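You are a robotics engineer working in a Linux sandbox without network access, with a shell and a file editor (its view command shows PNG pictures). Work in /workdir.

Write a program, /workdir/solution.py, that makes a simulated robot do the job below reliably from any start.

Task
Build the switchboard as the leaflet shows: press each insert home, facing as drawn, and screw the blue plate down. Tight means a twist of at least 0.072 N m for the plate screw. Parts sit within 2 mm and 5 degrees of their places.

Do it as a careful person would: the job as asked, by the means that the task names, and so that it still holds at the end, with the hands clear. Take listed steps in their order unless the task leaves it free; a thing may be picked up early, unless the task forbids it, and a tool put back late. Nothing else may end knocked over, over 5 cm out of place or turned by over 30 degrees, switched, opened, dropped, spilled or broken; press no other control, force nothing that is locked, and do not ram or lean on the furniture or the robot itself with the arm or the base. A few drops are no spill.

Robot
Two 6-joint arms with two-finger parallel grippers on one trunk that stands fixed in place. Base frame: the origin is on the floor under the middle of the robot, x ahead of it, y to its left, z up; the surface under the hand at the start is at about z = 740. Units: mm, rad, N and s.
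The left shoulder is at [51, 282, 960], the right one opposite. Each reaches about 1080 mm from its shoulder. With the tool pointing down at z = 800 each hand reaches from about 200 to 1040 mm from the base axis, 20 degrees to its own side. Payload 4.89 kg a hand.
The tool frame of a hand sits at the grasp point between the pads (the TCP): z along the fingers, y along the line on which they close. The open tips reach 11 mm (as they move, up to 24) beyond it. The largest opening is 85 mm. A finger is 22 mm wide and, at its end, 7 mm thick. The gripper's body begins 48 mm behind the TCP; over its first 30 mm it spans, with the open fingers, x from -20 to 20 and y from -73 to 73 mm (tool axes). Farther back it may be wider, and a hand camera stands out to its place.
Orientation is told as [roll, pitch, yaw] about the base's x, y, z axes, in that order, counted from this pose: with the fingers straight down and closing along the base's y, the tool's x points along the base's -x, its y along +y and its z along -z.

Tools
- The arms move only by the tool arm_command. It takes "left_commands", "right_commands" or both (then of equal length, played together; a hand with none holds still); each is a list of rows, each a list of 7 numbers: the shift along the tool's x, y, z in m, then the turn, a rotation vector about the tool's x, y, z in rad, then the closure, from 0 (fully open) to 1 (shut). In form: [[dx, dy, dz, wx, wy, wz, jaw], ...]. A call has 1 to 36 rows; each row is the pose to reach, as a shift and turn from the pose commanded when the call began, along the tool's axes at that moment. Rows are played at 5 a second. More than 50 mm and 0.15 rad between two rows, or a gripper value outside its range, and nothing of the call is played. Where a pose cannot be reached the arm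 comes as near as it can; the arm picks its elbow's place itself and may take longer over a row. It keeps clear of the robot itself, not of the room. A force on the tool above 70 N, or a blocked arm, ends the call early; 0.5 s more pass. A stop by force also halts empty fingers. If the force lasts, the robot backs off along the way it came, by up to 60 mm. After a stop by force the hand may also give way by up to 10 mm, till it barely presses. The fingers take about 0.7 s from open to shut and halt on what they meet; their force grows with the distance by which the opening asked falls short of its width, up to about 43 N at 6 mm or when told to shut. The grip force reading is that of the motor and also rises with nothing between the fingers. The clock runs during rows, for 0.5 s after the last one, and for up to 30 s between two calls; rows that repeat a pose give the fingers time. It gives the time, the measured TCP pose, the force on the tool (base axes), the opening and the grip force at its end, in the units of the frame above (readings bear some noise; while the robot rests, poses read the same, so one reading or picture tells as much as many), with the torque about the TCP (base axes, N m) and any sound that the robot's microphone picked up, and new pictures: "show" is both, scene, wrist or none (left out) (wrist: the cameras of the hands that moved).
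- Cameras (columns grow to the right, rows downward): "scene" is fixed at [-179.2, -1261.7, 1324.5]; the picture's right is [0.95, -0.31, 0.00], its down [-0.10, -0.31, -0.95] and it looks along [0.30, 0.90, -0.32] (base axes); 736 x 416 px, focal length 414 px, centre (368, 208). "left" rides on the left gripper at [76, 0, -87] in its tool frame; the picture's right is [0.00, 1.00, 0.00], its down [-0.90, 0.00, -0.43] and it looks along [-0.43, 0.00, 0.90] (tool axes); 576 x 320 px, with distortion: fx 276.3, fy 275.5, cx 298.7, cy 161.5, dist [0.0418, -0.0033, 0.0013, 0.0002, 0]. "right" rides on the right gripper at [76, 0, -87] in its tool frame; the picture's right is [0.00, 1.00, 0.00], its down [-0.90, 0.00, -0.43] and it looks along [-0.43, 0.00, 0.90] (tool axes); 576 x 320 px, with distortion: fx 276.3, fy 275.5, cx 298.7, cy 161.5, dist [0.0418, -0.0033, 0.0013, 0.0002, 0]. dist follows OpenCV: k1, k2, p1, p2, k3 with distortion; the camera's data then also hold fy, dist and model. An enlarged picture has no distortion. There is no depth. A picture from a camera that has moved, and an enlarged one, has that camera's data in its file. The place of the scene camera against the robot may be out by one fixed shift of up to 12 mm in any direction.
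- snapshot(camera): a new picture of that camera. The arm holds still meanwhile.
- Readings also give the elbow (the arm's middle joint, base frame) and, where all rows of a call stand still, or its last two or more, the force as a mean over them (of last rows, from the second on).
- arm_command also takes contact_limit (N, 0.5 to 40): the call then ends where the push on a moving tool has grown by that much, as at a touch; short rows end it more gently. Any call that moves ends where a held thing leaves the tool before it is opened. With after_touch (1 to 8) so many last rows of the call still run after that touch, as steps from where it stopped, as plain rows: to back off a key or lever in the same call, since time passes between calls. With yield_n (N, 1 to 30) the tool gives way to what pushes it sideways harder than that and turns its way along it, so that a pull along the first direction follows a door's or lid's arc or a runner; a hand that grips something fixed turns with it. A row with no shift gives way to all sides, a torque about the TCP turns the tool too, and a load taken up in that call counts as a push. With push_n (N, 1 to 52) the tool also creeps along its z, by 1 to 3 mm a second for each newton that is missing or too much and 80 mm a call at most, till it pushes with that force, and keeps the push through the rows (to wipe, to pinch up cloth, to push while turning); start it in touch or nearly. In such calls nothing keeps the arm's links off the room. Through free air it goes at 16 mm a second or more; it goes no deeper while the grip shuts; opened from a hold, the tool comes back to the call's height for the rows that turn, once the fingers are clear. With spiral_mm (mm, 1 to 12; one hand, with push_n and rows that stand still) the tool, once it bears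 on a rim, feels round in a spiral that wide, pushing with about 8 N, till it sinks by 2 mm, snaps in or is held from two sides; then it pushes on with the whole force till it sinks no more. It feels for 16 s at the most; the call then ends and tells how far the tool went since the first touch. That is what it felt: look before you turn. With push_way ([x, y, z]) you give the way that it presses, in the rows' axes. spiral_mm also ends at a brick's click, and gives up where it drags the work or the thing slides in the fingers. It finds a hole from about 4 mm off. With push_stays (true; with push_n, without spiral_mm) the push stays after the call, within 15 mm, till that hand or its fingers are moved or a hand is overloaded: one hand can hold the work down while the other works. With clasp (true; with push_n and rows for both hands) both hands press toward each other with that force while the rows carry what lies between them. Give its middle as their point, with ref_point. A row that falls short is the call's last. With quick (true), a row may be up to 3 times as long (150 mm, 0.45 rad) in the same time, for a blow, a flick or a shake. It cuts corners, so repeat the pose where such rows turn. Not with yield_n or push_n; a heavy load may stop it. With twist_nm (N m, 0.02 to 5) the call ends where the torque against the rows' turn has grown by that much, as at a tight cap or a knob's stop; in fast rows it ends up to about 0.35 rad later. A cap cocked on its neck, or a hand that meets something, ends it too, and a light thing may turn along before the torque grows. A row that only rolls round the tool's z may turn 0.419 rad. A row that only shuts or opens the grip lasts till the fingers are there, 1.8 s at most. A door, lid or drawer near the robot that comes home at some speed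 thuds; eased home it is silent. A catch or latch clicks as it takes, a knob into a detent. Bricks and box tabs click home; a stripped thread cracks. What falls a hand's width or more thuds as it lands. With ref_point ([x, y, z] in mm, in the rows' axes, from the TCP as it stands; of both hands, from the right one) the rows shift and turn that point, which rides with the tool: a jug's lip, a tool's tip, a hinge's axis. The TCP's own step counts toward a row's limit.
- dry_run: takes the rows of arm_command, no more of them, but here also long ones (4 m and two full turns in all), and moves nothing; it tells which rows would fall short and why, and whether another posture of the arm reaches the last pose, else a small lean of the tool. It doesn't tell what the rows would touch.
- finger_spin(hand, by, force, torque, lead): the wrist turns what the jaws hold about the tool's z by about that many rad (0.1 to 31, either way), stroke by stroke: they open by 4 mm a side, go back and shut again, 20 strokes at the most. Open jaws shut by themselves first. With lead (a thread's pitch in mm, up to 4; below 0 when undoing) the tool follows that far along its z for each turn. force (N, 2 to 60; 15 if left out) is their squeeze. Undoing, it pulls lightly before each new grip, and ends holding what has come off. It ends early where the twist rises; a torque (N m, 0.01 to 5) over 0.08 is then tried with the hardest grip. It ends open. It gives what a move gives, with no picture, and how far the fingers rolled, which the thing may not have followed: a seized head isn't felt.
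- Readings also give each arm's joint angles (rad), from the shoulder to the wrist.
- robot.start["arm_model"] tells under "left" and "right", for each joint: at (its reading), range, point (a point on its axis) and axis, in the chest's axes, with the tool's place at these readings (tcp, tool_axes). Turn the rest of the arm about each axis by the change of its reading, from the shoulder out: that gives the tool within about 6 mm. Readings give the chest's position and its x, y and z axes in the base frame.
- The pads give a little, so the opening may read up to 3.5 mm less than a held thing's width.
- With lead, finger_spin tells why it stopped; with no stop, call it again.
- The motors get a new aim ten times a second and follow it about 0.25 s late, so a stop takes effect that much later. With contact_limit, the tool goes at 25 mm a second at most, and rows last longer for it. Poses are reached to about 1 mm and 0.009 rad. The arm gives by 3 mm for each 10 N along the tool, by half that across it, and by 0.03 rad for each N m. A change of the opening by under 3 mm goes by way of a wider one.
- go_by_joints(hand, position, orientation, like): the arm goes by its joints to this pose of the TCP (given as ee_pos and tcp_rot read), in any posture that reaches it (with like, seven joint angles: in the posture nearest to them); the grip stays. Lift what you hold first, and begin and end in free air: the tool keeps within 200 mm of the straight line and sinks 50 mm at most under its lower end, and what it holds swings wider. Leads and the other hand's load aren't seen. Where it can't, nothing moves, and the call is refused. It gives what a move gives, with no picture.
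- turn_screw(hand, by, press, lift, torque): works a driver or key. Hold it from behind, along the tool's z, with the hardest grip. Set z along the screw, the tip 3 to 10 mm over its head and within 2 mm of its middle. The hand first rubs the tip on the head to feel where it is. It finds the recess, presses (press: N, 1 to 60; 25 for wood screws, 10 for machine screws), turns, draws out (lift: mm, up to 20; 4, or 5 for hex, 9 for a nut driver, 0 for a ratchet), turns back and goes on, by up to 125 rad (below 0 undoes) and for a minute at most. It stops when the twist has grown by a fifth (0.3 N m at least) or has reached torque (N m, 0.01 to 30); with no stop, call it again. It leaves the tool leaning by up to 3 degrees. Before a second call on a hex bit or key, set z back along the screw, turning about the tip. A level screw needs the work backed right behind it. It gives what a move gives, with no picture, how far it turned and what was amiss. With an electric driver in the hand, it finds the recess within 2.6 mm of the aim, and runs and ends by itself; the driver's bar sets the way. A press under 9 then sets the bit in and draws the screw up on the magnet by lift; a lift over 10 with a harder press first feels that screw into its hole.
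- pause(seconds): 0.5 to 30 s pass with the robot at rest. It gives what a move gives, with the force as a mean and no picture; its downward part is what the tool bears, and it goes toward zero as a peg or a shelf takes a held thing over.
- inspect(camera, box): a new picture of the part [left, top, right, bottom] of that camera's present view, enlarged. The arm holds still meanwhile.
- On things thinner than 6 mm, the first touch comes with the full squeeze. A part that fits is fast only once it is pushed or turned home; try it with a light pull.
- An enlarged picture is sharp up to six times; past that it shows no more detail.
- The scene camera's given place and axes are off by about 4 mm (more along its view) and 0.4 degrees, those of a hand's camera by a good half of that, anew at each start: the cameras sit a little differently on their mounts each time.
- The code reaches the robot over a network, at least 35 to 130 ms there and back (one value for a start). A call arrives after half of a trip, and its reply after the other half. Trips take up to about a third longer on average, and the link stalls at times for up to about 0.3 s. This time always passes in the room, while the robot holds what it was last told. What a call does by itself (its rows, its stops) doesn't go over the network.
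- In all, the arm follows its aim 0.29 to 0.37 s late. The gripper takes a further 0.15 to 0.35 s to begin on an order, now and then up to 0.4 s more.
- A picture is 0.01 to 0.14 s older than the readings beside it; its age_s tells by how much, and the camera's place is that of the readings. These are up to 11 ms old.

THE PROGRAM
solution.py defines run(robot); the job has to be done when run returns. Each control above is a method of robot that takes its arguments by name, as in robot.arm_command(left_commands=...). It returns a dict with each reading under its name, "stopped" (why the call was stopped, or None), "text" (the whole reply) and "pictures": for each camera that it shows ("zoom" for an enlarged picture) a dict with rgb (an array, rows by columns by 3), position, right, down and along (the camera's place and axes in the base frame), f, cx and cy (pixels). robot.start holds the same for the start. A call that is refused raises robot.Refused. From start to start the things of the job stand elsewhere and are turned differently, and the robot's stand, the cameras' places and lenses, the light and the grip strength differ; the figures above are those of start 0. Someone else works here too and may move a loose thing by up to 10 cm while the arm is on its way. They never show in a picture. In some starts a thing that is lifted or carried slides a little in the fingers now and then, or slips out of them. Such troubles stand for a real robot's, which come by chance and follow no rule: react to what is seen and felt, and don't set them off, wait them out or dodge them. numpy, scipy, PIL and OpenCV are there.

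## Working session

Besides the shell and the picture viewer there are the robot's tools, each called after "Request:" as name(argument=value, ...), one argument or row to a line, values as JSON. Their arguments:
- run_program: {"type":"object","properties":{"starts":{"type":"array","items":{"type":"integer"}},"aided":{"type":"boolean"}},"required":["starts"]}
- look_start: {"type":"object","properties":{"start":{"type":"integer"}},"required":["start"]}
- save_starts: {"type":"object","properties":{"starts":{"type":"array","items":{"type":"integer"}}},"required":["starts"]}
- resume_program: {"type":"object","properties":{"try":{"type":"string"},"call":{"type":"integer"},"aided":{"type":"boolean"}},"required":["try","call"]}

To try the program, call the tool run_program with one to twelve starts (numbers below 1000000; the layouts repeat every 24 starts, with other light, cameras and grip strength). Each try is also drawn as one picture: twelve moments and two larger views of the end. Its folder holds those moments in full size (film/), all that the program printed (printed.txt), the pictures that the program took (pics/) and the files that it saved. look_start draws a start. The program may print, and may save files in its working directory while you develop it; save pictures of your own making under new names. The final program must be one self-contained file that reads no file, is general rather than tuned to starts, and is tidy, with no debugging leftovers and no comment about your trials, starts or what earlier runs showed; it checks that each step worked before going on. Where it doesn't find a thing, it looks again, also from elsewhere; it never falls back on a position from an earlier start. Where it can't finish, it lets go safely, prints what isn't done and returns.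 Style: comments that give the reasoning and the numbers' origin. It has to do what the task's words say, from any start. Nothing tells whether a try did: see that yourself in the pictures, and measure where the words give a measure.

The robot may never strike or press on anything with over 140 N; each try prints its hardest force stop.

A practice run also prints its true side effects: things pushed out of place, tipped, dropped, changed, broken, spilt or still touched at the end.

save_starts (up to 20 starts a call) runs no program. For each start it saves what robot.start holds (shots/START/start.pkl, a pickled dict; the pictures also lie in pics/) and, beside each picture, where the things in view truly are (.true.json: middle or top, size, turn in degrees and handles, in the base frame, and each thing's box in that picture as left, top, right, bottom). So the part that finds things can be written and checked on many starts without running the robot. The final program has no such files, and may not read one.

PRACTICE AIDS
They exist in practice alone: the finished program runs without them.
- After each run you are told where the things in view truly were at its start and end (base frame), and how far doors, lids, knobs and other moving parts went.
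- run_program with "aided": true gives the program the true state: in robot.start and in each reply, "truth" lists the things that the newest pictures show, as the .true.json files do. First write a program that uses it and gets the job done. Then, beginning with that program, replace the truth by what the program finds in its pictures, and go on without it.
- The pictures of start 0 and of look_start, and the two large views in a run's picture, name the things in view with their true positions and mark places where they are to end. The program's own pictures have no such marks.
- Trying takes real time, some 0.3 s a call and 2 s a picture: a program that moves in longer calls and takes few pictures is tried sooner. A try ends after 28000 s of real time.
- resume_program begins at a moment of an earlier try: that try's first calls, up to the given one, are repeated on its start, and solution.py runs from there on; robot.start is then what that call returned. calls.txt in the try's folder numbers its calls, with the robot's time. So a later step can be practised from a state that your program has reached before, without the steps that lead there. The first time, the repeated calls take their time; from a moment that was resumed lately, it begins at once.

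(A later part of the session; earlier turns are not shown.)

```bash
cd /workdir && cat src/50_job.py
```

```text
# ------------------------------------------------------------------------------------ the job

SEATED = RIM + SHEET - SHANK                    # the height of a screw's tip when it is down
STARTED = 4.8                                   # it stands this much higher as its thread takes
RECESS = 3.2                                    # the screwdriver's tip sinks so far into a head
DOWN_LEVEL = HEAD - RECESS                      # its height over the plate in a head that is down
SWEEP = 0.88                                    # to each side: a quarter turn, and the tip's play
PRESS = 6.0                                     # keeps the tip in the recess
TWIST = 0.14                                    # N m: the 0.072 asked, and room for the noise
OVERHEAD = 130.0                                # the screwdriver is turned up and down this high


class Job(Planner):
    """The steps of the leaflet."""

    TRIES = 16                                  # for each part; a relay uses one up, too

    def __init__(self, robot):
        super().__init__(robot)
        self.tight = 0                          # the count of screws that are
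        self.home = None                        # where the screwdriver was first taken
        self.stand = None                       # the base's pose before the first stroke

    # ---- taking and leaving

    def pick(self, plan):
        """Takes a thing.  It may have been moved, so it is looked at all the way down."""
        arm, thing, grasp = plan.arm, plan.thing, plan.grasp
        shape, others, thing.pose = thing.shape, self.scene(thing), plan.pose
        arm.asked = opening = grasp.width + PLAY + 40 * abs(plan.skew)

        def goal(back=0.0):
            return askew(shape, thing.pose, plan.skew) @ grasp.tool @ shift(z=-back)

        self.travel(arm, goal(75))
        pose, grade = recognise([arm.look(corners(shape, thing.pose), 15)], shape, thing.pose,
                                others, 8)
        if grade > self.LIKELY:
            thing.pose = pose
        elif self.measure(thing) < self.LIKELY:
            thing.known = False
            raise Trouble("it is not where it was seen")
        if plan.seat is None:                   # how it faces does not matter yet
            thing.pose = min(twins(shape, thing.pose), key=lambda twin: gap(twin, plan.pose)[1])
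        distance, angle = gap(thing.pose, plan.pose)
        if distance > 10 or angle > 0.3:
            raise Trouble("it lies otherwise than it seemed from afar")
        arm.asked = opening
        self.travel(arm, goal(45))

        thing.known = False                     # from here on, a failure leaves its place in doubt
        if shape is DRIVER and self.home is None:
            self.home = guises(shape, thing.pose)[0]
        arm.creep(goal(1))
        arm.servo(goal(), 0.6, 0.02)
        if not self.follow(arm, thing, others):
            raise Trouble("it is not between the fingers")
        arm.servo(goal(), 1.0, 0.04)
        arm.grip(0)
        if not grasp.width - 4.5 < arm.opening < grasp.width + 3:
            closed = arm.opening
            arm.grip(max(closed, grasp.width) + PLAY)
            raise Trouble(f"the fingers closed to {closed:.0f} mm, not {grasp.width:.0f}")
        # Closing has lined it up with the pads; the picture tells the rest.
        off = inverse(goal()) @ arm.pose
        thing.pose = arm.pose @ shift(-off[0, 3], 0, -off[2, 3]) @ inverse(grasp.tool)
        self.follow(arm, thing, others, (0.5, 0.5, 0.05, 0, 0, 0.02 * (shape is not SCREW)))
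        arm.load, arm.width = thing, grasp.width
        arm.hold(thing.pose)

    def follow(self, arm, thing, others, freedom=None):
        """Fits a thing at the fingers anew.  Tells whether it shows, or else should be hidden."""
        view = arm.look(corners(thing.shape, thing.pose))
        if Edges(view, thing.shape, thing.pose, others).trust.sum() < 8:
            return True
        pose, grade = fit([view], thing.shape, thing.pose,
                          freedom or leeway(thing.shape, thing.pose), others=others)
        if grade > self.FAINT:
            thing.pose = pose
        return grade > self.FAINT

    def comes_up(self, arm):
        """A light pull: 4 N is more than any loose part weighs, and less than the board."""
        arm.play(arm.path(arm.pose, shift(z=12) @ arm.pose, 4.0), contact_limit=4.0)
        return not arm.stopped

    def check_hold(self, arm):
        """A carried thing may have slid down between the pads, or swung about their axis."""
        shape, pose = arm.load.shape, arm.load.pose
        view = arm.look(corners(shape, pose), 10)
        across = np.cross(arm.pose[:3, 1], UP)
        axes = np.array([across, np.cross(UP, across), UP]).T

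        def fitted(*freedom):
            return max((fit([view], shape, shift(z=-drop) @ pose, freedom, (3, 1.5, 0.6),
                            self.scene(), axes) for drop in (0, 4)), key=lambda result: result[1])

        if shape is PLATE:
            seen, grade = fitted(1, 1, 3, 0.02, 0.05, 0.02)
        else:
            # One view tells a small thing's tilt only to 0.1 rad and its slide to 1.5 mm, so a
            # tilt has to fit clearly better, and a lesser slide is not believed.
            seen, grade = fitted(0.05, 0.05, 3, 0, 0, 0)
            swung, better = fitted(0.05, 0.3, 3, 0, 0.1, 0)
            if better > grade + 0.15 and gap(swung, pose)[1] > 0.1:
                seen, grade = swung, better
            elif gap(seen, pose)[0] < 1.5:
                return
        if grade > self.LIKELY and seen[2, 3] < pose[2, 3] + 3:        # nothing slides upward
            arm.hold(seen)
            if gap(seen, pose)[1] > 0.2:
                raise Trouble("it has swung in the fingers")

    def bear(self, arm, force, **options):
        """Goes down till the push is borne and the hand sinks no more."""
        for _ in range(5):
            height = arm.pose[2, 3]
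            arm.push(force, 10, **options)
            if height - arm.pose[2, 3] < (1.0 if arm.force[2] > force / 2 else 0.4):
                return
        raise Trouble("nothing bears it")

    def set_down(self, arm, pose):
        thing = arm.load
        if thing.shape is DRIVER:               # it is turned down over its place, not the board
            arm.rise(max(TABLE + OVERHEAD - corners(DRIVER, thing.pose)[:, 2].min(), 0))
            above = shift(z=OVERHEAD) @ pose @ inverse(arm.held)
            self.travel(arm, shift(*(above - arm.pose)[:2, 3]) @ arm.pose)
            self.travel(arm, above)
        self.travel(arm, shift(z=55) @ pose @ inverse(arm.held))
        (self.check_driver if thing.shape is DRIVER else self.check_hold)(arm)
        low = shift(z=12) @ pose @ inverse(arm.held)
        arm.creep(low)
        arm.servo(low, 2, 0.05)
        self.bear(arm, 3)
        arm.release(PLAY)
        arm.move(arm.pose @ shift(z=-30), stride=6.0)
        thing.pose, thing.known = shift(*(thing.pose - pose)[:2, 3]) @ pose, True

    def recover(self):
        """Leaves what is held on a free place, or at its home, and gets the hand clear."""
        arm = self.busy
        for _ in range(3):
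            try:
                if arm.load:
                    grasp = Grasp(inverse(arm.held), arm.width)
                    cost, spot = self.resting_place(arm, arm.load.shape, grasp,
                                                    self.spots_for(arm.load, arm),
                                                    self.hazards(arm.load))
                    if arm.load.shape is DRIVER:
                        home = self.homing(arm, grasp)
                        spot = home.seat if home.cost < cost + self.RELAY else spot
                    if spot is None:
                        break
                    self.set_down(arm, spot)
                arm.rise(40)
                return
            except Trouble as trouble:
                print(f"While getting clear: {trouble}")
        if arm.load:                            # no free place could be had: where it is, then
            arm.push(3, 36)
            arm.release(PLAY)
        arm.rise(40)

    # ---- putting in place

    def over(self, arm, seat, height):
        """The tool's pose that has the load that high over its seat."""
        return shift(z=height) @ self.base @ seat @ inverse(arm.held)

    def height_over(self, arm, seat):
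        return arm.pose[2, 3] - self.over(arm, seat, 0)[2, 3]

    def sight_board(self, arm):
        """Takes the board's pose from where the hand is.  Gives the view, or None if the board
        was not close to where it had been."""
        view = arm.look()
        if self.track_board([view]):
            return view
        if not self.track_board([view], 25):
            self.find_board(arm)
        return None

    def bring(self, arm, seat, height):
        """Carries the load over its seat, and looks at both from there.  Gives the view."""
        for _ in range(3):
            self.travel(arm, self.over(arm, seat, height))
            self.check_hold(arm)
            view = self.sight_board(arm)
            if view:
                return view
        raise Trouble("the board does not show under the hand")

    def snaps(self, arm, seat):
        """Presses the load home.  Its catch takes about 10 N and is heard; failing that, a light
        pull tells.  Giving way sideways lets the bay's walls centre it; where it stands on top
        of them, 10 mm up, it feels round for the bay."""
        for attempt, force in enumerate((12, 12, 20)):
            if attempt and self.height_over(arm, seat) > 6:
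                arm.push(12, 6, spiral_mm=3)
            else:
                arm.push(force, 12, yield_n=2)
            if "snap" in arm.text:
                return True
        arm.ease()
        return not self.comes_up(arm)

    def press_in(self, arm, seat):
        for _ in range(3):
            # From 50 mm it clears all that is in the base; from 14 mm its foot is 3 mm over the
            # bay's walls.
            first = self.bring(arm, seat, 50)
            arm.move(self.over(arm, seat, 45))
            arm.creep(self.over(arm, seat, 18))
            self.track_board([first, arm.look()], 2)
            arm.move(self.over(arm, seat, 14), stride=3.0)
            arm.servo(self.over(arm, seat, 14), 0.5, 0.008)
            if self.snaps(arm, seat):
                arm.release(6)
                return
            arm.rise(30)
        raise Trouble("it does not snap in")

    def lay_plate(self, arm, seat):
        """Its windows have 0.9 mm of play round the inserts, which stand up to 22 mm over it."""
        for _ in range(4):
            first = self.bring(arm, seat, 45)
            arm.move(self.over(arm, seat, 35))
            arm.creep(self.over(arm, seat, 25))
            self.track_board([first, arm.look()], 2)
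            arm.servo(self.over(arm, seat, 24), 0.4, 0.004, 8)
            arm.play(arm.path(arm.pose, self.over(arm, seat, 13), 4.0), contact_limit=3.0)
            if not arm.stopped:
                arm.servo(self.over(arm, seat, 13), 0.4, 0.004, 8)
            self.bear(arm, 6, yield_n=1)
            if self.height_over(arm, seat) > 6:
                arm.push(6, 6, spiral_mm=3)
            if self.height_over(arm, seat) < 3:
                arm.release(3.5)                # the inserts leave the fingers no more room
                return
            arm.rise(30)
        raise Trouble("it does not go down over the inserts")

    def start_screw(self, arm, seat):
        """Its tip goes 11.7 mm into the hole before the thread takes."""
        for _ in range(3):
            self.bring(arm, seat, SHANK + 30)
            arm.move(self.over(arm, seat, SHANK + 24))
            arm.creep(self.over(arm, seat, SHANK + 3))
            arm.servo(self.over(arm, seat, SHANK + 2), 0.3, 0.05, 10)
            self.bear(arm, 3, yield_n=1)
            for _ in range(2):                  # on the plate's rim, then on the base's
                if self.height_over(arm, seat) > STARTED + 4:
                    arm.push(4, 6, spiral_mm=3)
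            if abs(self.height_over(arm, seat) - STARTED) <= 4:
                arm.release(4)
                return
            arm.rise(30)
        raise Trouble("it does not find its hole")

    def lies_in(self, thing, seat):
        """A part that got away close to its seat may lean in it, or have dropped right in.  Looks
        for it there, and tells whether it is in."""
        shape, others = thing.shape, self.scene()
        pose = self.base @ shift(z=STARTED * (shape is SCREW)) @ seat
        if norm((thing.pose - pose)[:2, 3]) > 40:
            return False
        point, first = middle(shape, pose), self.chance.uniform(-0.3, 0.3)
        sights = [(first + angle, 0.45, close_range(shape)) for angle in (-1.5, 0, 1.5)]
        views, fits = self.views_of(self.nearest(point), point, sights, corners(shape, pose)), []
        leans = [tilt * heading(k * math.pi / 4) for tilt in (0.25, 0.5, 0.75) for k in range(8)]
        for lean in [np.zeros(2)] + leans * (shape is not PLATE):
            # Leaning, an insert has a corner on its catch, and a screw its tip at the base's rim.
            start = pose @ leaning(lean)
            start[2, 3] += (7 * lean.any() if shape is SCREW
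                            else 2 + pose[2, 3] - corners(shape, start)[:, 2].min())
            fits.append(fit(views, shape, sweep(views, shape, start, 6, 0, others),
                            leeway(shape, start, True), (4, 2.5, 1.2, 0.6), others,
                            judge=judge_of(shape)))
        seen, grade = max(fits, key=lambda result: result[1])
        if grade > self.LIKELY:
            thing.pose, thing.known = seen, True
        # What has not gone in has one end 7 mm up or more.
        return thing.known and gap(seen, pose)[0] < 3 and tilt_of(seen) * shape.size.max() < 4

    def use(self, shape, endings, work, seats=()):
        """Takes a thing of that shape and does the work with it; after a failure, anew."""
        self.mishaps = []
        for _ in range(self.TRIES):
            for thing in self.loose:
                if thing.shape is shape and not thing.known:
                    for seat in seats:          # an insert that is in still has to be pressed home
                        if self.lies_in(thing, seat) and shape in (PLATE, SCREW):
                            return Plan(0.0, self.busy, seat=seat, thing=thing)
                    if not thing.known:
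                        self.seek(thing)
            try:
                plan = self.plan(shape, endings())
                self.pick(plan)
                if not self.comes_up(plan.arm):
                    plan.arm.release(6)
                    if plan.seat is None or gap(plan.thing.pose, self.base @ plan.seat)[0] > 4:
                        raise Trouble("it does not come up")
                    return plan                 # its catch has taken already
                if plan.seat is not None:
                    work(plan.arm, plan.seat)
                    return plan
                self.set_down(plan.arm, plan.spot)
            except Trouble as trouble:
                print(f"The {shape.name}: {trouble}; trying again.")
                self.mishaps.append(self.busy.pose)
                self.recover()
        raise Trouble(f"the work with the {shape.name} failed again and again")

    def install(self, shape, seats):
        """Gets a thing of that shape into one of the seats.  Gives the seat."""
        work = {PLATE: self.lay_plate, SCREW: self.start_screw}.get(shape, self.press_in)
        plan = self.use(shape, lambda: self.endings(shape, seats), work, seats)
        self.loose.remove(plan.thing)
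        self.fitted.append((shape, shift(z=STARTED * (shape is SCREW)) @ plan.seat))
        plan.arm.rise(30)
        return plan.seat

    # ---- the screwdriver

    def upright(self, arm, spot, height, swing=0.0):
        """The screwdriver's pose with its tip that high over a spot of the plate.  The hand is on
        the arm's side of it, swung round it by that angle."""
        point = carry(self.base, [*spot, RIM + SHEET + height])
        return shift(*point) @ turn(z=arm.bearing(point) + math.pi + swing)

    def poised(self, arm, *where):
        return self.upright(arm, *where) @ inverse(arm.held)

    def tip_height(self, arm):
        return arm.load.pose[2, 3] - self.base[2, 3] - RIM - SHEET

    def check_driver(self, arm):
        """It may have slid down between the pads, or swung about their axis."""
        pose, view = arm.load.pose, arm.look(corners(DRIVER, arm.load.pose))
        starts = [nudged(pose, np.array([0, 0, -drop, 0, swing, 0]), pose[:3, :3],
                         middle(DRIVER, pose)) for drop in (0, 5) for swing in (0, -0.07, 0.07)]
        seen, grade = max((fit([view], DRIVER, start, (1, 0.3, 3, 0.02, 0.05, 0), (3, 1.5, 0.6),
                               self.scene(), pose[:3, :3], strictly) for start in starts),
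                          key=lambda result: result[1])
        if grade > self.FAINT:
            arm.hold(seen)
        return grade > self.FAINT

    def sight_tip(self, arm):
        """Fits the tip, and the corner of the board under it, in one enlarged picture.  Tells
        whether the tip was within 3 mm of its place; a slide would look just like a swing."""
        pose = arm.load.pose
        view = arm.look(pose[None, :3, 3], 28)
        seen, grade = fit([view], DRIVER, pose, (0.1, 0.1, 0.01, 0.02, 0.05, 0), (2.5, 1.2, 0.5),
                          self.scene(), pose[:3, :3], lambda marks, outline: marks)
        if grade < self.LIKELY:
            return False
        arm.hold(seen)
        view.blinds.append((DRIVER, seen))
        base, grade = fit([view], self.board_shape(), self.base, (1, 1, 0.01, 0, 0, 0.002))
        if grade > self.LIKELY:
            self.base = base
        return gap(seen, pose)[0] < 3

    def lower_tip(self, arm, by):
        """A picture tells only the line on which the tip lies.  Takes it to be that much lower on
        this line: the screwdriver has slid along its axis and swung about its middle."""
        pose = arm.load.pose
        line, axis = (pose - arm.pose @ arm.mount @ arm.fix)[:3, 3], pose[:3, 2]
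        way = -by * line / line[2]
        change = np.append(way @ axis * axis, np.cross(way, axis) / (DRIVER.size[2] / 2))
        arm.hold(nudged(pose, change, np.eye(3), middle(DRIVER, pose)))

    def find_tip(self, arm, hole):
        """Touches the plate beside a screw, which tells how far the tip stands out."""
        spot = hole[0] - math.copysign(15, hole[0]), hole[1]
        for _ in range(3):
            self.travel(arm, self.poised(arm, spot, 45))
            if not self.check_driver(arm):
                raise Trouble("it does not show in the fingers as it was taken")
            if self.sight_board(arm):
                break
        arm.move(self.poised(arm, spot, 40))
        arm.creep(self.poised(arm, spot, 12))
        arm.play(arm.path(arm.pose, self.poised(arm, spot, -8), 1.5), contact_limit=2.0)
        if not arm.stopped:
            raise Trouble("its tip does not meet the plate")
        self.lower_tip(arm, self.tip_height(arm))
        self.sight_tip(arm)
        # 7 mm on, the pads climb the handle's cone; 0.15 rad on, the tip leaves the picture.
        slide, swing = gap(arm.held, inverse(final_grasps(DRIVER)[0].tool))
        if swing > 0.15 or slide > math.hypot(7, COLLAR * swing):
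            raise Trouble("it has shifted too far in the fingers")

    def wind_back(self, arm, hole, height):
        """Lifts the tip to that height, and only then swings to where a stroke starts.  Under the
        push the hand has given 0.45 mm for each newton."""
        height += 0.45 * max(arm.force[2], 0)
        lift, pose = height - self.tip_height(arm), arm.load.pose
        start = wrap(yaw_of(pose) - arm.bearing(pose[:3, 3]) - math.pi)
        swings = np.linspace(start, SWEEP, math.ceil(abs(SWEEP - start) / arm.SWING) + 1)
        arm.play([shift(z=share * lift) @ arm.pose for share in (0.5, 1, 1, 1)]
                 + [self.poised(arm, hole, height, swing) for swing in (*swings, SWEEP)])

    def stroke(self, arm, hole):
        """Turns a screw on by a quarter turn, swinging the hand round the screwdriver.  Tells
        whether the screw bore the twist."""
        arm.servo(self.poised(arm, hole, self.tip_height(arm), SWEEP), 0.6, 0.05, 3)
        arm.push(PRESS, 6)
        if self.tip_height(arm) < -1:
            return False
        # Each push swings the screwdriver in the pads a little, so the hand draws it back.  That
        # may drag the board along, so the hand also leans toward where the board first stood.
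        pose = arm.load.pose
        back = np.clip(0.5 + 40 * (norm(lean_of(inverse(arm.held))) - SLANT), -1.5, 2.0)
        homeward = np.clip(0.08 * (self.stand - self.base)[:2, 3], -1.2, 1.2)
        tip = shift(*pose[:3, 3]) @ turn(z=yaw_of(pose))
        arm.press(PRESS, [shift(*homeward * share) @ tip @ turn(z=-2 * SWEEP * share)
                          @ shift(x=back * share) @ inverse(tip) @ arm.pose
                          for share in np.arange(1, 14) / 13], twist_nm=TWIST)
        return "torque" in arm.stopped

    def tighten(self, arm, index):
        """Runs a screw down, till it has borne the twist in two strokes running.

        The height of the tip tells that it is in the recess.  Where it is far off what the
        strokes so far should give, the tip is found anew.
        """
        hole, since, stops = self.fitted[index][1][:2, 3], 0, 0
        for _ in range(60):                     # it takes 25 strokes
            if not since:
                self.find_tip(arm, hole)
                level = STARTED + DOWN_LEVEL
            if arm.opening < arm.width - 2:     # its axis has passed the edge of the pads
                raise Trouble("it is working out of the fingers")
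            self.wind_back(arm, hole, level + RECESS + 3.5)
            if not self.sight_tip(arm):
                since = 0
                continue
            stopped = self.stroke(arm, hole)
            height = self.tip_height(arm)
            level = max(level - PITCH / 4, DOWN_LEVEL) if since else height
            if abs(height - level) > 1.2 or not 0.3 < level < STARTED + DOWN_LEVEL + 1:
                since = stops = 0
                continue
            self.lower_tip(arm, (height - level) / 2)
            self.fitted[index] = SCREW, shift(*hole, SEATED + max(level - DOWN_LEVEL, 0))
            stops = (stops + 1) * stopped
            since = (since + 1) % 10 or stopped
            if stops > 1:
                arm.move(shift(z=15) @ arm.pose, stride=4.0)
                if level > DOWN_LEVEL + 2:
                    raise Trouble(f"a screw binds {level - DOWN_LEVEL:.1f} mm over the plate")
                return
        raise Trouble("a screw does not come tight")

    def drivers(self):
        """The arms that can swing the screwdriver round the next screw, as endings."""
        grasp, hazards = final_grasps(DRIVER)[0], self.hazards()
        plans = [Plan(max(self.strain(arm, self.upright(arm, HOLES[self.tight], height, swing)
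                                      @ grasp.tool, grasp, hazards)
                          for height in (0, 15) for swing in (-SWEEP, 0, SWEEP)),
                      arm, grasp, np.eye(4)) for arm in self.arms]
        return sorted((plan for plan in plans if plan.cost < math.inf), key=lambda plan: plan.cost)

    def drive(self, arm, _):
        """The strokes work the screwdriver along the pads, so each screw gets a fresh grip."""
        arm.rise(OVERHEAD)
        self.tighten(arm, self.tight - len(HOLES))
        self.tight += 1
        self.recover()

    def homing(self, arm, grasp):
        """The cheapest way to lay the screwdriver where it was first taken, as an ending.  At
        the edge of reach it may lie 20 mm and 0.4 rad off."""
        hazards, plans = self.hazards(), []
        for way in np.zeros(2), *(20 * heading(k * math.pi / 4) for k in range(8)):
            for angle in np.arange(-4, 5) / 10:
                pose = shift(*way) @ askew(DRIVER, self.home, angle)
                off_bare = 1 - self.bench.under(self.bench.bare, carry(pose, DRIVER.points)).mean()
                cost = (self.strain(arm, pose @ grasp.tool, grasp, hazards) + 0.1 * norm(way)
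                        + self.SKEW * abs(angle) + 20 * off_bare)
                plans.append(Plan(cost, arm, grasp, pose))
        return min(plans, key=lambda plan: plan.cost)

    def put_back(self):
        """Fetches the screwdriver home if it had to be left elsewhere."""
        thing = next(thing for thing in self.loose if thing.shape is DRIVER)
        if (not thing.known or norm(middle(DRIVER, thing.pose) - middle(DRIVER, self.home)) > 30
                or thing.pose[:3, 2] @ self.home[:3, 2] < math.cos(0.45)):
            self.use(DRIVER, lambda: sorted(
                (self.homing(arm, grasp) for arm in self.arms for grasp in other_grasps(DRIVER)),
                key=lambda plan: plan.cost), self.set_down)

    # ---- the whole

    def faults(self):
        """Looks at the board from three sides.  Gives the parts that do not show in their seats."""
        centre = carry(self.base, [0, 0, RIM])
        views = self.views_of(self.nearest(centre), centre,
                              [(angle, 0.35, 250) for angle in (-1.5, 0, 1.5)],
                              corners(BASE, self.base))
        self.track_board(views)
        parts, faults = self.board(), []
        for index, (shape, pose) in enumerate(parts[1:]):
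            seen, grade = fit(views, shape, pose, (1, 1, 3, 0, 0, 0.03), (4, 2, 1),
                              parts[:index + 1] + parts[index + 2:])
            if shape is not SCREW and (grade < self.FAINT or gap(seen, pose)[0] > 2.5):
                faults.append(index)
        return faults

    def build(self):
        self.survey()
        for shape, seat in INSERTS:
            self.install(shape, [seat])
        for index in self.faults():
            print(f"The {self.fitted[index][0].name} does not show as home.")
        self.install(PLATE, [shift(z=RIM)])
        # The plate has more play than the screws, so all four are started before any is tightened.
        free = [shift(x, y, SEATED) for x, y in HOLES]
        while free:
            used = self.install(SCREW, free)
            free = [seat for seat in free if gap(seat, used)[0] > 1]
        self.fitted[-len(HOLES):] = [(SCREW, shift(*hole, SEATED + STARTED)) for hole in HOLES]
        self.stand = self.base
        while self.tight < len(HOLES):
            self.use(DRIVER, self.drivers, self.drive)
        self.put_back()
        for index in self.faults():
            print(f"Not done: the {self.fitted[index][0].name} does not show as home.")


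def run(robot):
    job = Job(robot)
    try:
        job.build()
    except Exception as trouble:                # whatever it was, the hands still have to let go
        left = ", ".join(shape.name for shape in PARTS[len(job.fitted):]) or "nothing"
        print(f"Stopped: {trouble}.  Not put in: {left}.  Screws tight: {job.tight} of 4.")
    try:
        job.recover()
        for arm in job.arms:
            job.park(arm)
    except Trouble as trouble:
        print(f"The hands are not parked: {trouble}.")
```

```bash
cd /workdir && cat dev/g1.py dev/g3.py dev/lh.py; for r in 207502 841940; do echo == $r; grep -n "lies_in" -A3 runs/046_start$r/out.txt | cut -c1-220 | tail -30; done
```

```text
import sys,re,glob; sys.path.insert(0,'dev')
from S import *
cases=[]
for d in sorted(glob.glob('runs/045_*')):
    V=load_run(d); L=open(d+'/out.txt').read().split('\n')
    for i,l in enumerate(L):
        m=re.search(r'< lies_in ([a-z ]+)\(.*\) \((\S+) (\S+) (\S+) y.*-> (\w+)',l); f=re.search(r' fit \[((?:v\d+ ?){3})\]',L[i-1])
        if m and f:
            later=''
            for k in L[i+1:i+60]:
                if '> pick' in k: later=re.search(r'\(([^()]*)\) w',k)[1]; break
            cases.append((d[14:],m[1],[V[int(n[1:])] for n in f[1].split()],shift(*map(float,m.group(2,3,4))),m[5],later))
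pickle.dump(cases,open('dev/k45.pkl','wb')); print(len(cases))
import sys; sys.path.insert(0,'dev')
from S import *
def PY(T): return '(%.1f %.1f %.1f y%.1f t%.1f)'%(*T[:3,3],math.degrees(yaw_of(T)),math.degrees(tilt_of(T)))
for d,name,vs,seat,was,later in pickle.load(open('dev/k45.pkl','rb'))[int(sys.argv[1])::2]:
    vs=[view_of(v) for v in vs]; sc=vs[0].scene
    for shape in [BY[name]]+[OUTLET]*(name=='cream switch' and was=='False'):
        j=Job.__new__(Job); j.base=sc[0][1]; j.scene=lambda *a:sc; j.chance=np.random.default_rng(0); j.nearest=lambda p:None; j.views_of=lambda *a:vs
        t=Thing(shape,j.base@seat,False); r=j.lies_in(t,seat)
        print(d,vs[0].n,shape.name,was,r,t.known and PY(t.pose))
j.views_of=lambda *a:[]; t=Thing(shape,j.base@seat,False); print(j.lies_in(t,seat))


# ---- dev: let parts go just over their seats (short)
def _build(self):
    self.survey()
    robot = self.arms[0].robot
    rng = np.random.default_rng(int(abs(robot.start['left_ee_pos'][0]) * 10))
    drops = []
    looks = [0]; _guesses = self.guesses
    def guesses(*a):
        looks[0] += 1
        if looks[0] > 3: raise KeyError
        return _guesses(*a)
    self.guesses = guesses
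    def wrapped(name):
        f = getattr(self, name)
        def g(arm, seat):
            if not drops: return f(arm, seat)
            h, dx, dy, yaw = drops.pop()
            self.bring(arm, seat, 50)
            s = shift(dx, dy) @ seat @ turn(z=yaw)
            arm.creep(self.over(arm, s, max(h, 25))); arm.servo(self.over(arm, s, h), 0.5, 0.008)
            print('DROP %s %s' % (arm.load.shape.name, h)); looks[0] = 0
            arm.load = None; arm.grip(arm.width + 4)
            raise Trouble('let go')
        setattr(self, name, g)
    for n in 'press_in', 'lay_plate', 'start_screw': wrapped(n)
    self.TRIES = 7
    def attempt(shape, seats):
        try: return self.install(shape, seats)
        except (KeyError, Trouble) as e:
            print('FAILED %s' % e); self.recover(); ST['depth'] = 0
            self.loose = [t for t in self.loose if t.known]
    attempt(INSERTS[9][0], [INSERTS[9][1]])
    drops[:] = [(int(rng.choice([18, 30, 36])), 0, 0, 0), (int(rng.choice([14, 25, 30])), 0, 0, 0)]
    if attempt(INSERTS[10][0], [INSERTS[10][1]]) is None: return
    drops[:] = [(4, 0, 0, 0)]
    if attempt(PLATE, [shift(z=RIM)]) is None: return
    free = [shift(x, y, SEATED) for x, y in HOLES]
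    for h in SHANK - 1, SHANK + 1:
        drops[:] = [(h, 0, 0, 0)]
        used = attempt(SCREW, free)
        if used is None: return
        free = [seat for seat in free if gap(seat, used)[0] > 1]
Job.build = _build
== 207502
139-  347   < plan charging outlet [Plan(0.16 right None w45  seat(87.0 -34.0 14.0 y-0.0 t0.0)) Plan(0.16 right None w45  seat(87.0 -34.0 14.0 y180.0 t0.0)) Plan(0.36 right None w45  seat(87.0 -34.0 14.0 y-0.0 t0.0)) Pla
140-  347   > pick Plan(2.02 right charging outlet(815.4 -200.7 764.3 y-81.8 t29.4) w45 [805.5 -185.9 807.8 y-82 l0.25] seat(87.0 -34.0 14.0 y180.0 t0.0))
141-  357      rec [v59] charging outlet (815.6 -200.7 764.3 y98.3 t29.4) d [ 0.2 -0.1  0. ] 0.1 g0.00
--
187:  413   < lies_in charging outlet(819.3 -200.7 764.7 y-84.6 t29.5) (87.0 -34.0 14.0 y-0.0 t0.0) -> False 
188-  413   < plan charging outlet [Plan(0.34 right None w45  seat(87.0 -34.0 14.0 y-0.0 t0.0)) Plan(0.34 right None w45  seat(87.0 -34.0 14.0 y180.0 t0.0)) Plan(0.37 right None w45  seat(87.0 -34.0 14.0 y-0.0 t0.0)) Pla
189-  413   > pick Plan(2.19 right charging outlet(819.3 -200.7 764.7 y-84.6 t29.5) w45 [809.2 -182.8 805.0 y95 l0.43] seat(87.0 -34.0 14.0 y-0.0 t0.0))
190-  417      rec [v71] charging outlet (819.3 -200.5 764.7 y95.4 t29.5) d [0.  0.2 0. ] 0.1 g0.56
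--
234:  493   < lies_in plate(839.7 -106.9 780.7 y-84.8 t3.3) (0.0 0.0 34.0 y-0.0 t0.0) -> False 
235-  493   < plan plate [Plan(0.14 right None w7  seat(0.0 0.0 34.0 y-0.0 t0.0)) Plan(0.34 right None w7  seat(0.0 0.0 34.0 y-0.0 t0.0)) Plan(0.35 right None w7  seat(0.0 0.0 34.0 y-0.0 t0.0)) Plan(0.54 right None w7  s
236-  493   > pick Plan(0.40 right plate(839.7 -106.9 780.7 y-84.8 t3.3) w7 [839.5 -105.2 810.2 y95 l0.06] seat(0.0 0.0 34.0 y-0.0 t0.0))
237-  496      rec [v85] plate (839.6 -107.3 780.8 y-84.8 t3.3) d [-0.1 -0.4  0.2] 0.0 g0.75
--
282:  566   < lies_in screw(915.8 -213.1 776.0 y145.4 t0.3) (-114.0 -66.0 21.0 y-0.0 t0.0) -> False 
283-  578      fit [v96 v97 v98] screw (915.3 -213.7 765.2 y-84.7 t1.3) d [-0.3  0.1 -0.3] 1.3 g0.54
284-  578      fit [v96 v97 v98] screw (915.9 -219.3 774.4 y-55.0 t21.2) d [ 0.9 -0.5  1.5] 30.5 g0.28
285-  578      fit [v96 v97 v98] screw (920.1 -215.7 771.5 y-81.7 t17.4) d [ 0.  -1.2 -1.1] 4.7 g0.35
--
308:  578   < lies_in screw(915.3 -213.7 765.2 y-84.7 t1.3) (114.0 66.0 21.0 y-0.0 t0.0) -> True 
309-  578  < use -> Plan(fell in) 
310-  581 < install -> (114.0 66.0 21.0 y-0.0 t0.0) 
311-  581 > install screw [(-114.0 -66.0 21.0 y-0.0 t0.0) (114.0 -66.0 21.0 y-0.0 t0.0) (-114.0 66.0 21.0 y-0.0 t0.0)]
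--
359:  635   < lies_in screw(764.3 0.6 777.4 y-35.2 t0.2) (-114.0 -66.0 21.0 y-0.0 t0.0) -> False 
360:  635   < lies_in screw(764.3 0.6 777.4 y-35.2 t0.2) (114.0 -66.0 21.0 y-0.0 t0.0) -> False 
361:  635   < lies_in screw(764.3 0.6 777.4 y-35.2 t0.2) (-114.0 66.0 21.0 y-0.0 t0.0) -> False 
362-  635   > seek screw(764.3 0.6 777.4 y-35.2 t0.2)
363-  653       fit [v107 v108 v109] board (838.3 -106.9 740.3 y-85.5 t0.0) d [0.  0.  0.4] 0.2 g0.83
364-  653    < track_board [v107 v108 v109] -> True (838.3 -106.9 740.3 y-85.5 t0.0)
== 841940
220-  395   < plan charging outlet [Plan(0.38 right None w45  seat(87.0 -34.0 14.0 y180.0 t0.0)) Plan(0.38 right None w45  seat(87.0 -34.0 14.0 y-0.0 t0.0)) Plan(0.40 right None w45  seat(87.0 -34.0 14.0 y-0.0 t0.0)) Pla
221-  395   > pick Plan(2.26 right charging outlet(814.6 -204.5 764.0 y-172.1 t36.5) w45 [792.7 -197.3 804.9 y8 l0.38] seat(87.0 -34.0 14.0 y180.0 t0.0))
222-  402      rec [v66] charging outlet (815.0 -204.2 764.0 y8.5 t36.5) d [0.3 0.3 0. ] 0.6 g0.00
--
268:  491   < lies_in plate(904.2 -202.9 773.6 y-161.5 t0.1) (0.0 0.0 34.0 y-0.0 t0.0) -> True 
269-  491  < use -> Plan(fell in) 
270-  493 < install -> (0.0 0.0 34.0 y-0.0 t0.0) 
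271-  493 > install screw [(-114.0 -66.0 21.0 y-0.0 t0.0) (114.0 66.0 21.0 y-0.0 t0.0) (114.0 -66.0 21.0 y-0.0 t0.0) (-114.0 66.0 21.0 y-0.0 t0.0)]
--
294:  519   < lies_in screw(775.3 -175.8 775.9 y178.2 t0.4) (-114.0 -66.0 21.0 y-0.0 t0.0) -> False 
295:  519   < lies_in screw(775.3 -175.8 775.9 y178.2 t0.4) (114.0 66.0 21.0 y-0.0 t0.0) -> False 
296-  531      fit [v89 v90 v91] screw (775.0 -175.9 764.7 y-161.5 t2.2) d [-0.3  0.2 -0.7] 2.2 g0.68
297-  531      fit [v89 v90 v91] screw (771.9 -172.7 772.2 y-156.6 t8.6) d [ 1.   0.7 -0. ] 7.9 g0.37
298-  531      fit [v89 v90 v91] screw (769.5 -178.4 773.4 y177.0 t6.7) d [-0.4  1.2  1.3] 23.0 g0.36
--
321:  531   < lies_in screw(775.0 -175.9 764.7 y-161.5 t2.2) (114.0 -66.0 21.0 y-0.0 t0.0) -> True 
322-  531  < use -> Plan(fell in) 
323-  534 < install -> (114.0 -66.0 21.0 y-0.0 t0.0) 
324-  534 > install screw [(-114.0 -66.0 21.0 y-0.0 t0.0) (114.0 66.0 21.0 y-0.0 t0.0) (-114.0 66.0 21.0 y-0.0 t0.0)]
--
347:  558   < lies_in screw(817.1 -301.4 777.6 y-141.4 t0.1) (-114.0 -66.0 21.0 y-0.0 t0.0) -> False 
348-  572      fit [v97 v98 v99] screw (810.6 -301.2 765.5 y-161.4 t4.1) d [-0.6 -0.1  0.1] 4.1 g0.20
349-  572      fit [v97 v98 v99] screw (813.2 -300.8 768.1 y-164.9 t21.5) d [-0.7 -0.1 -4.7] 8.6 g0.13
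350-  572      fit [v97 v98 v99] screw (815.0 -301.5 769.9 y-174.9 t11.7) d [ 0.6 -0.  -2.3] 14.8 g0.11
--
373:  572   < lies_in screw(817.1 -301.4 777.6 y-141.4 t0.1) (114.0 66.0 21.0 y-0.0 t0.0) -> False 
374:  572   < lies_in screw(817.1 -301.4 777.6 y-141.4 t0.1) (-114.0 66.0 21.0 y-0.0 t0.0) -> False 
375-  572   > seek screw(817.1 -301.4 777.6 y-141.4 t0.1)
376-  588       fit [v100 v101 v102] board (904.3 -202.4 739.5 y-161.4 t0.0) d [ 0.3  0.2 -0.1] 0.0 g0.93
377-  588    < track_board [v100 v101 v102] -> True (904.3 -202.4 739.5 y-161.4 t0.0)
```

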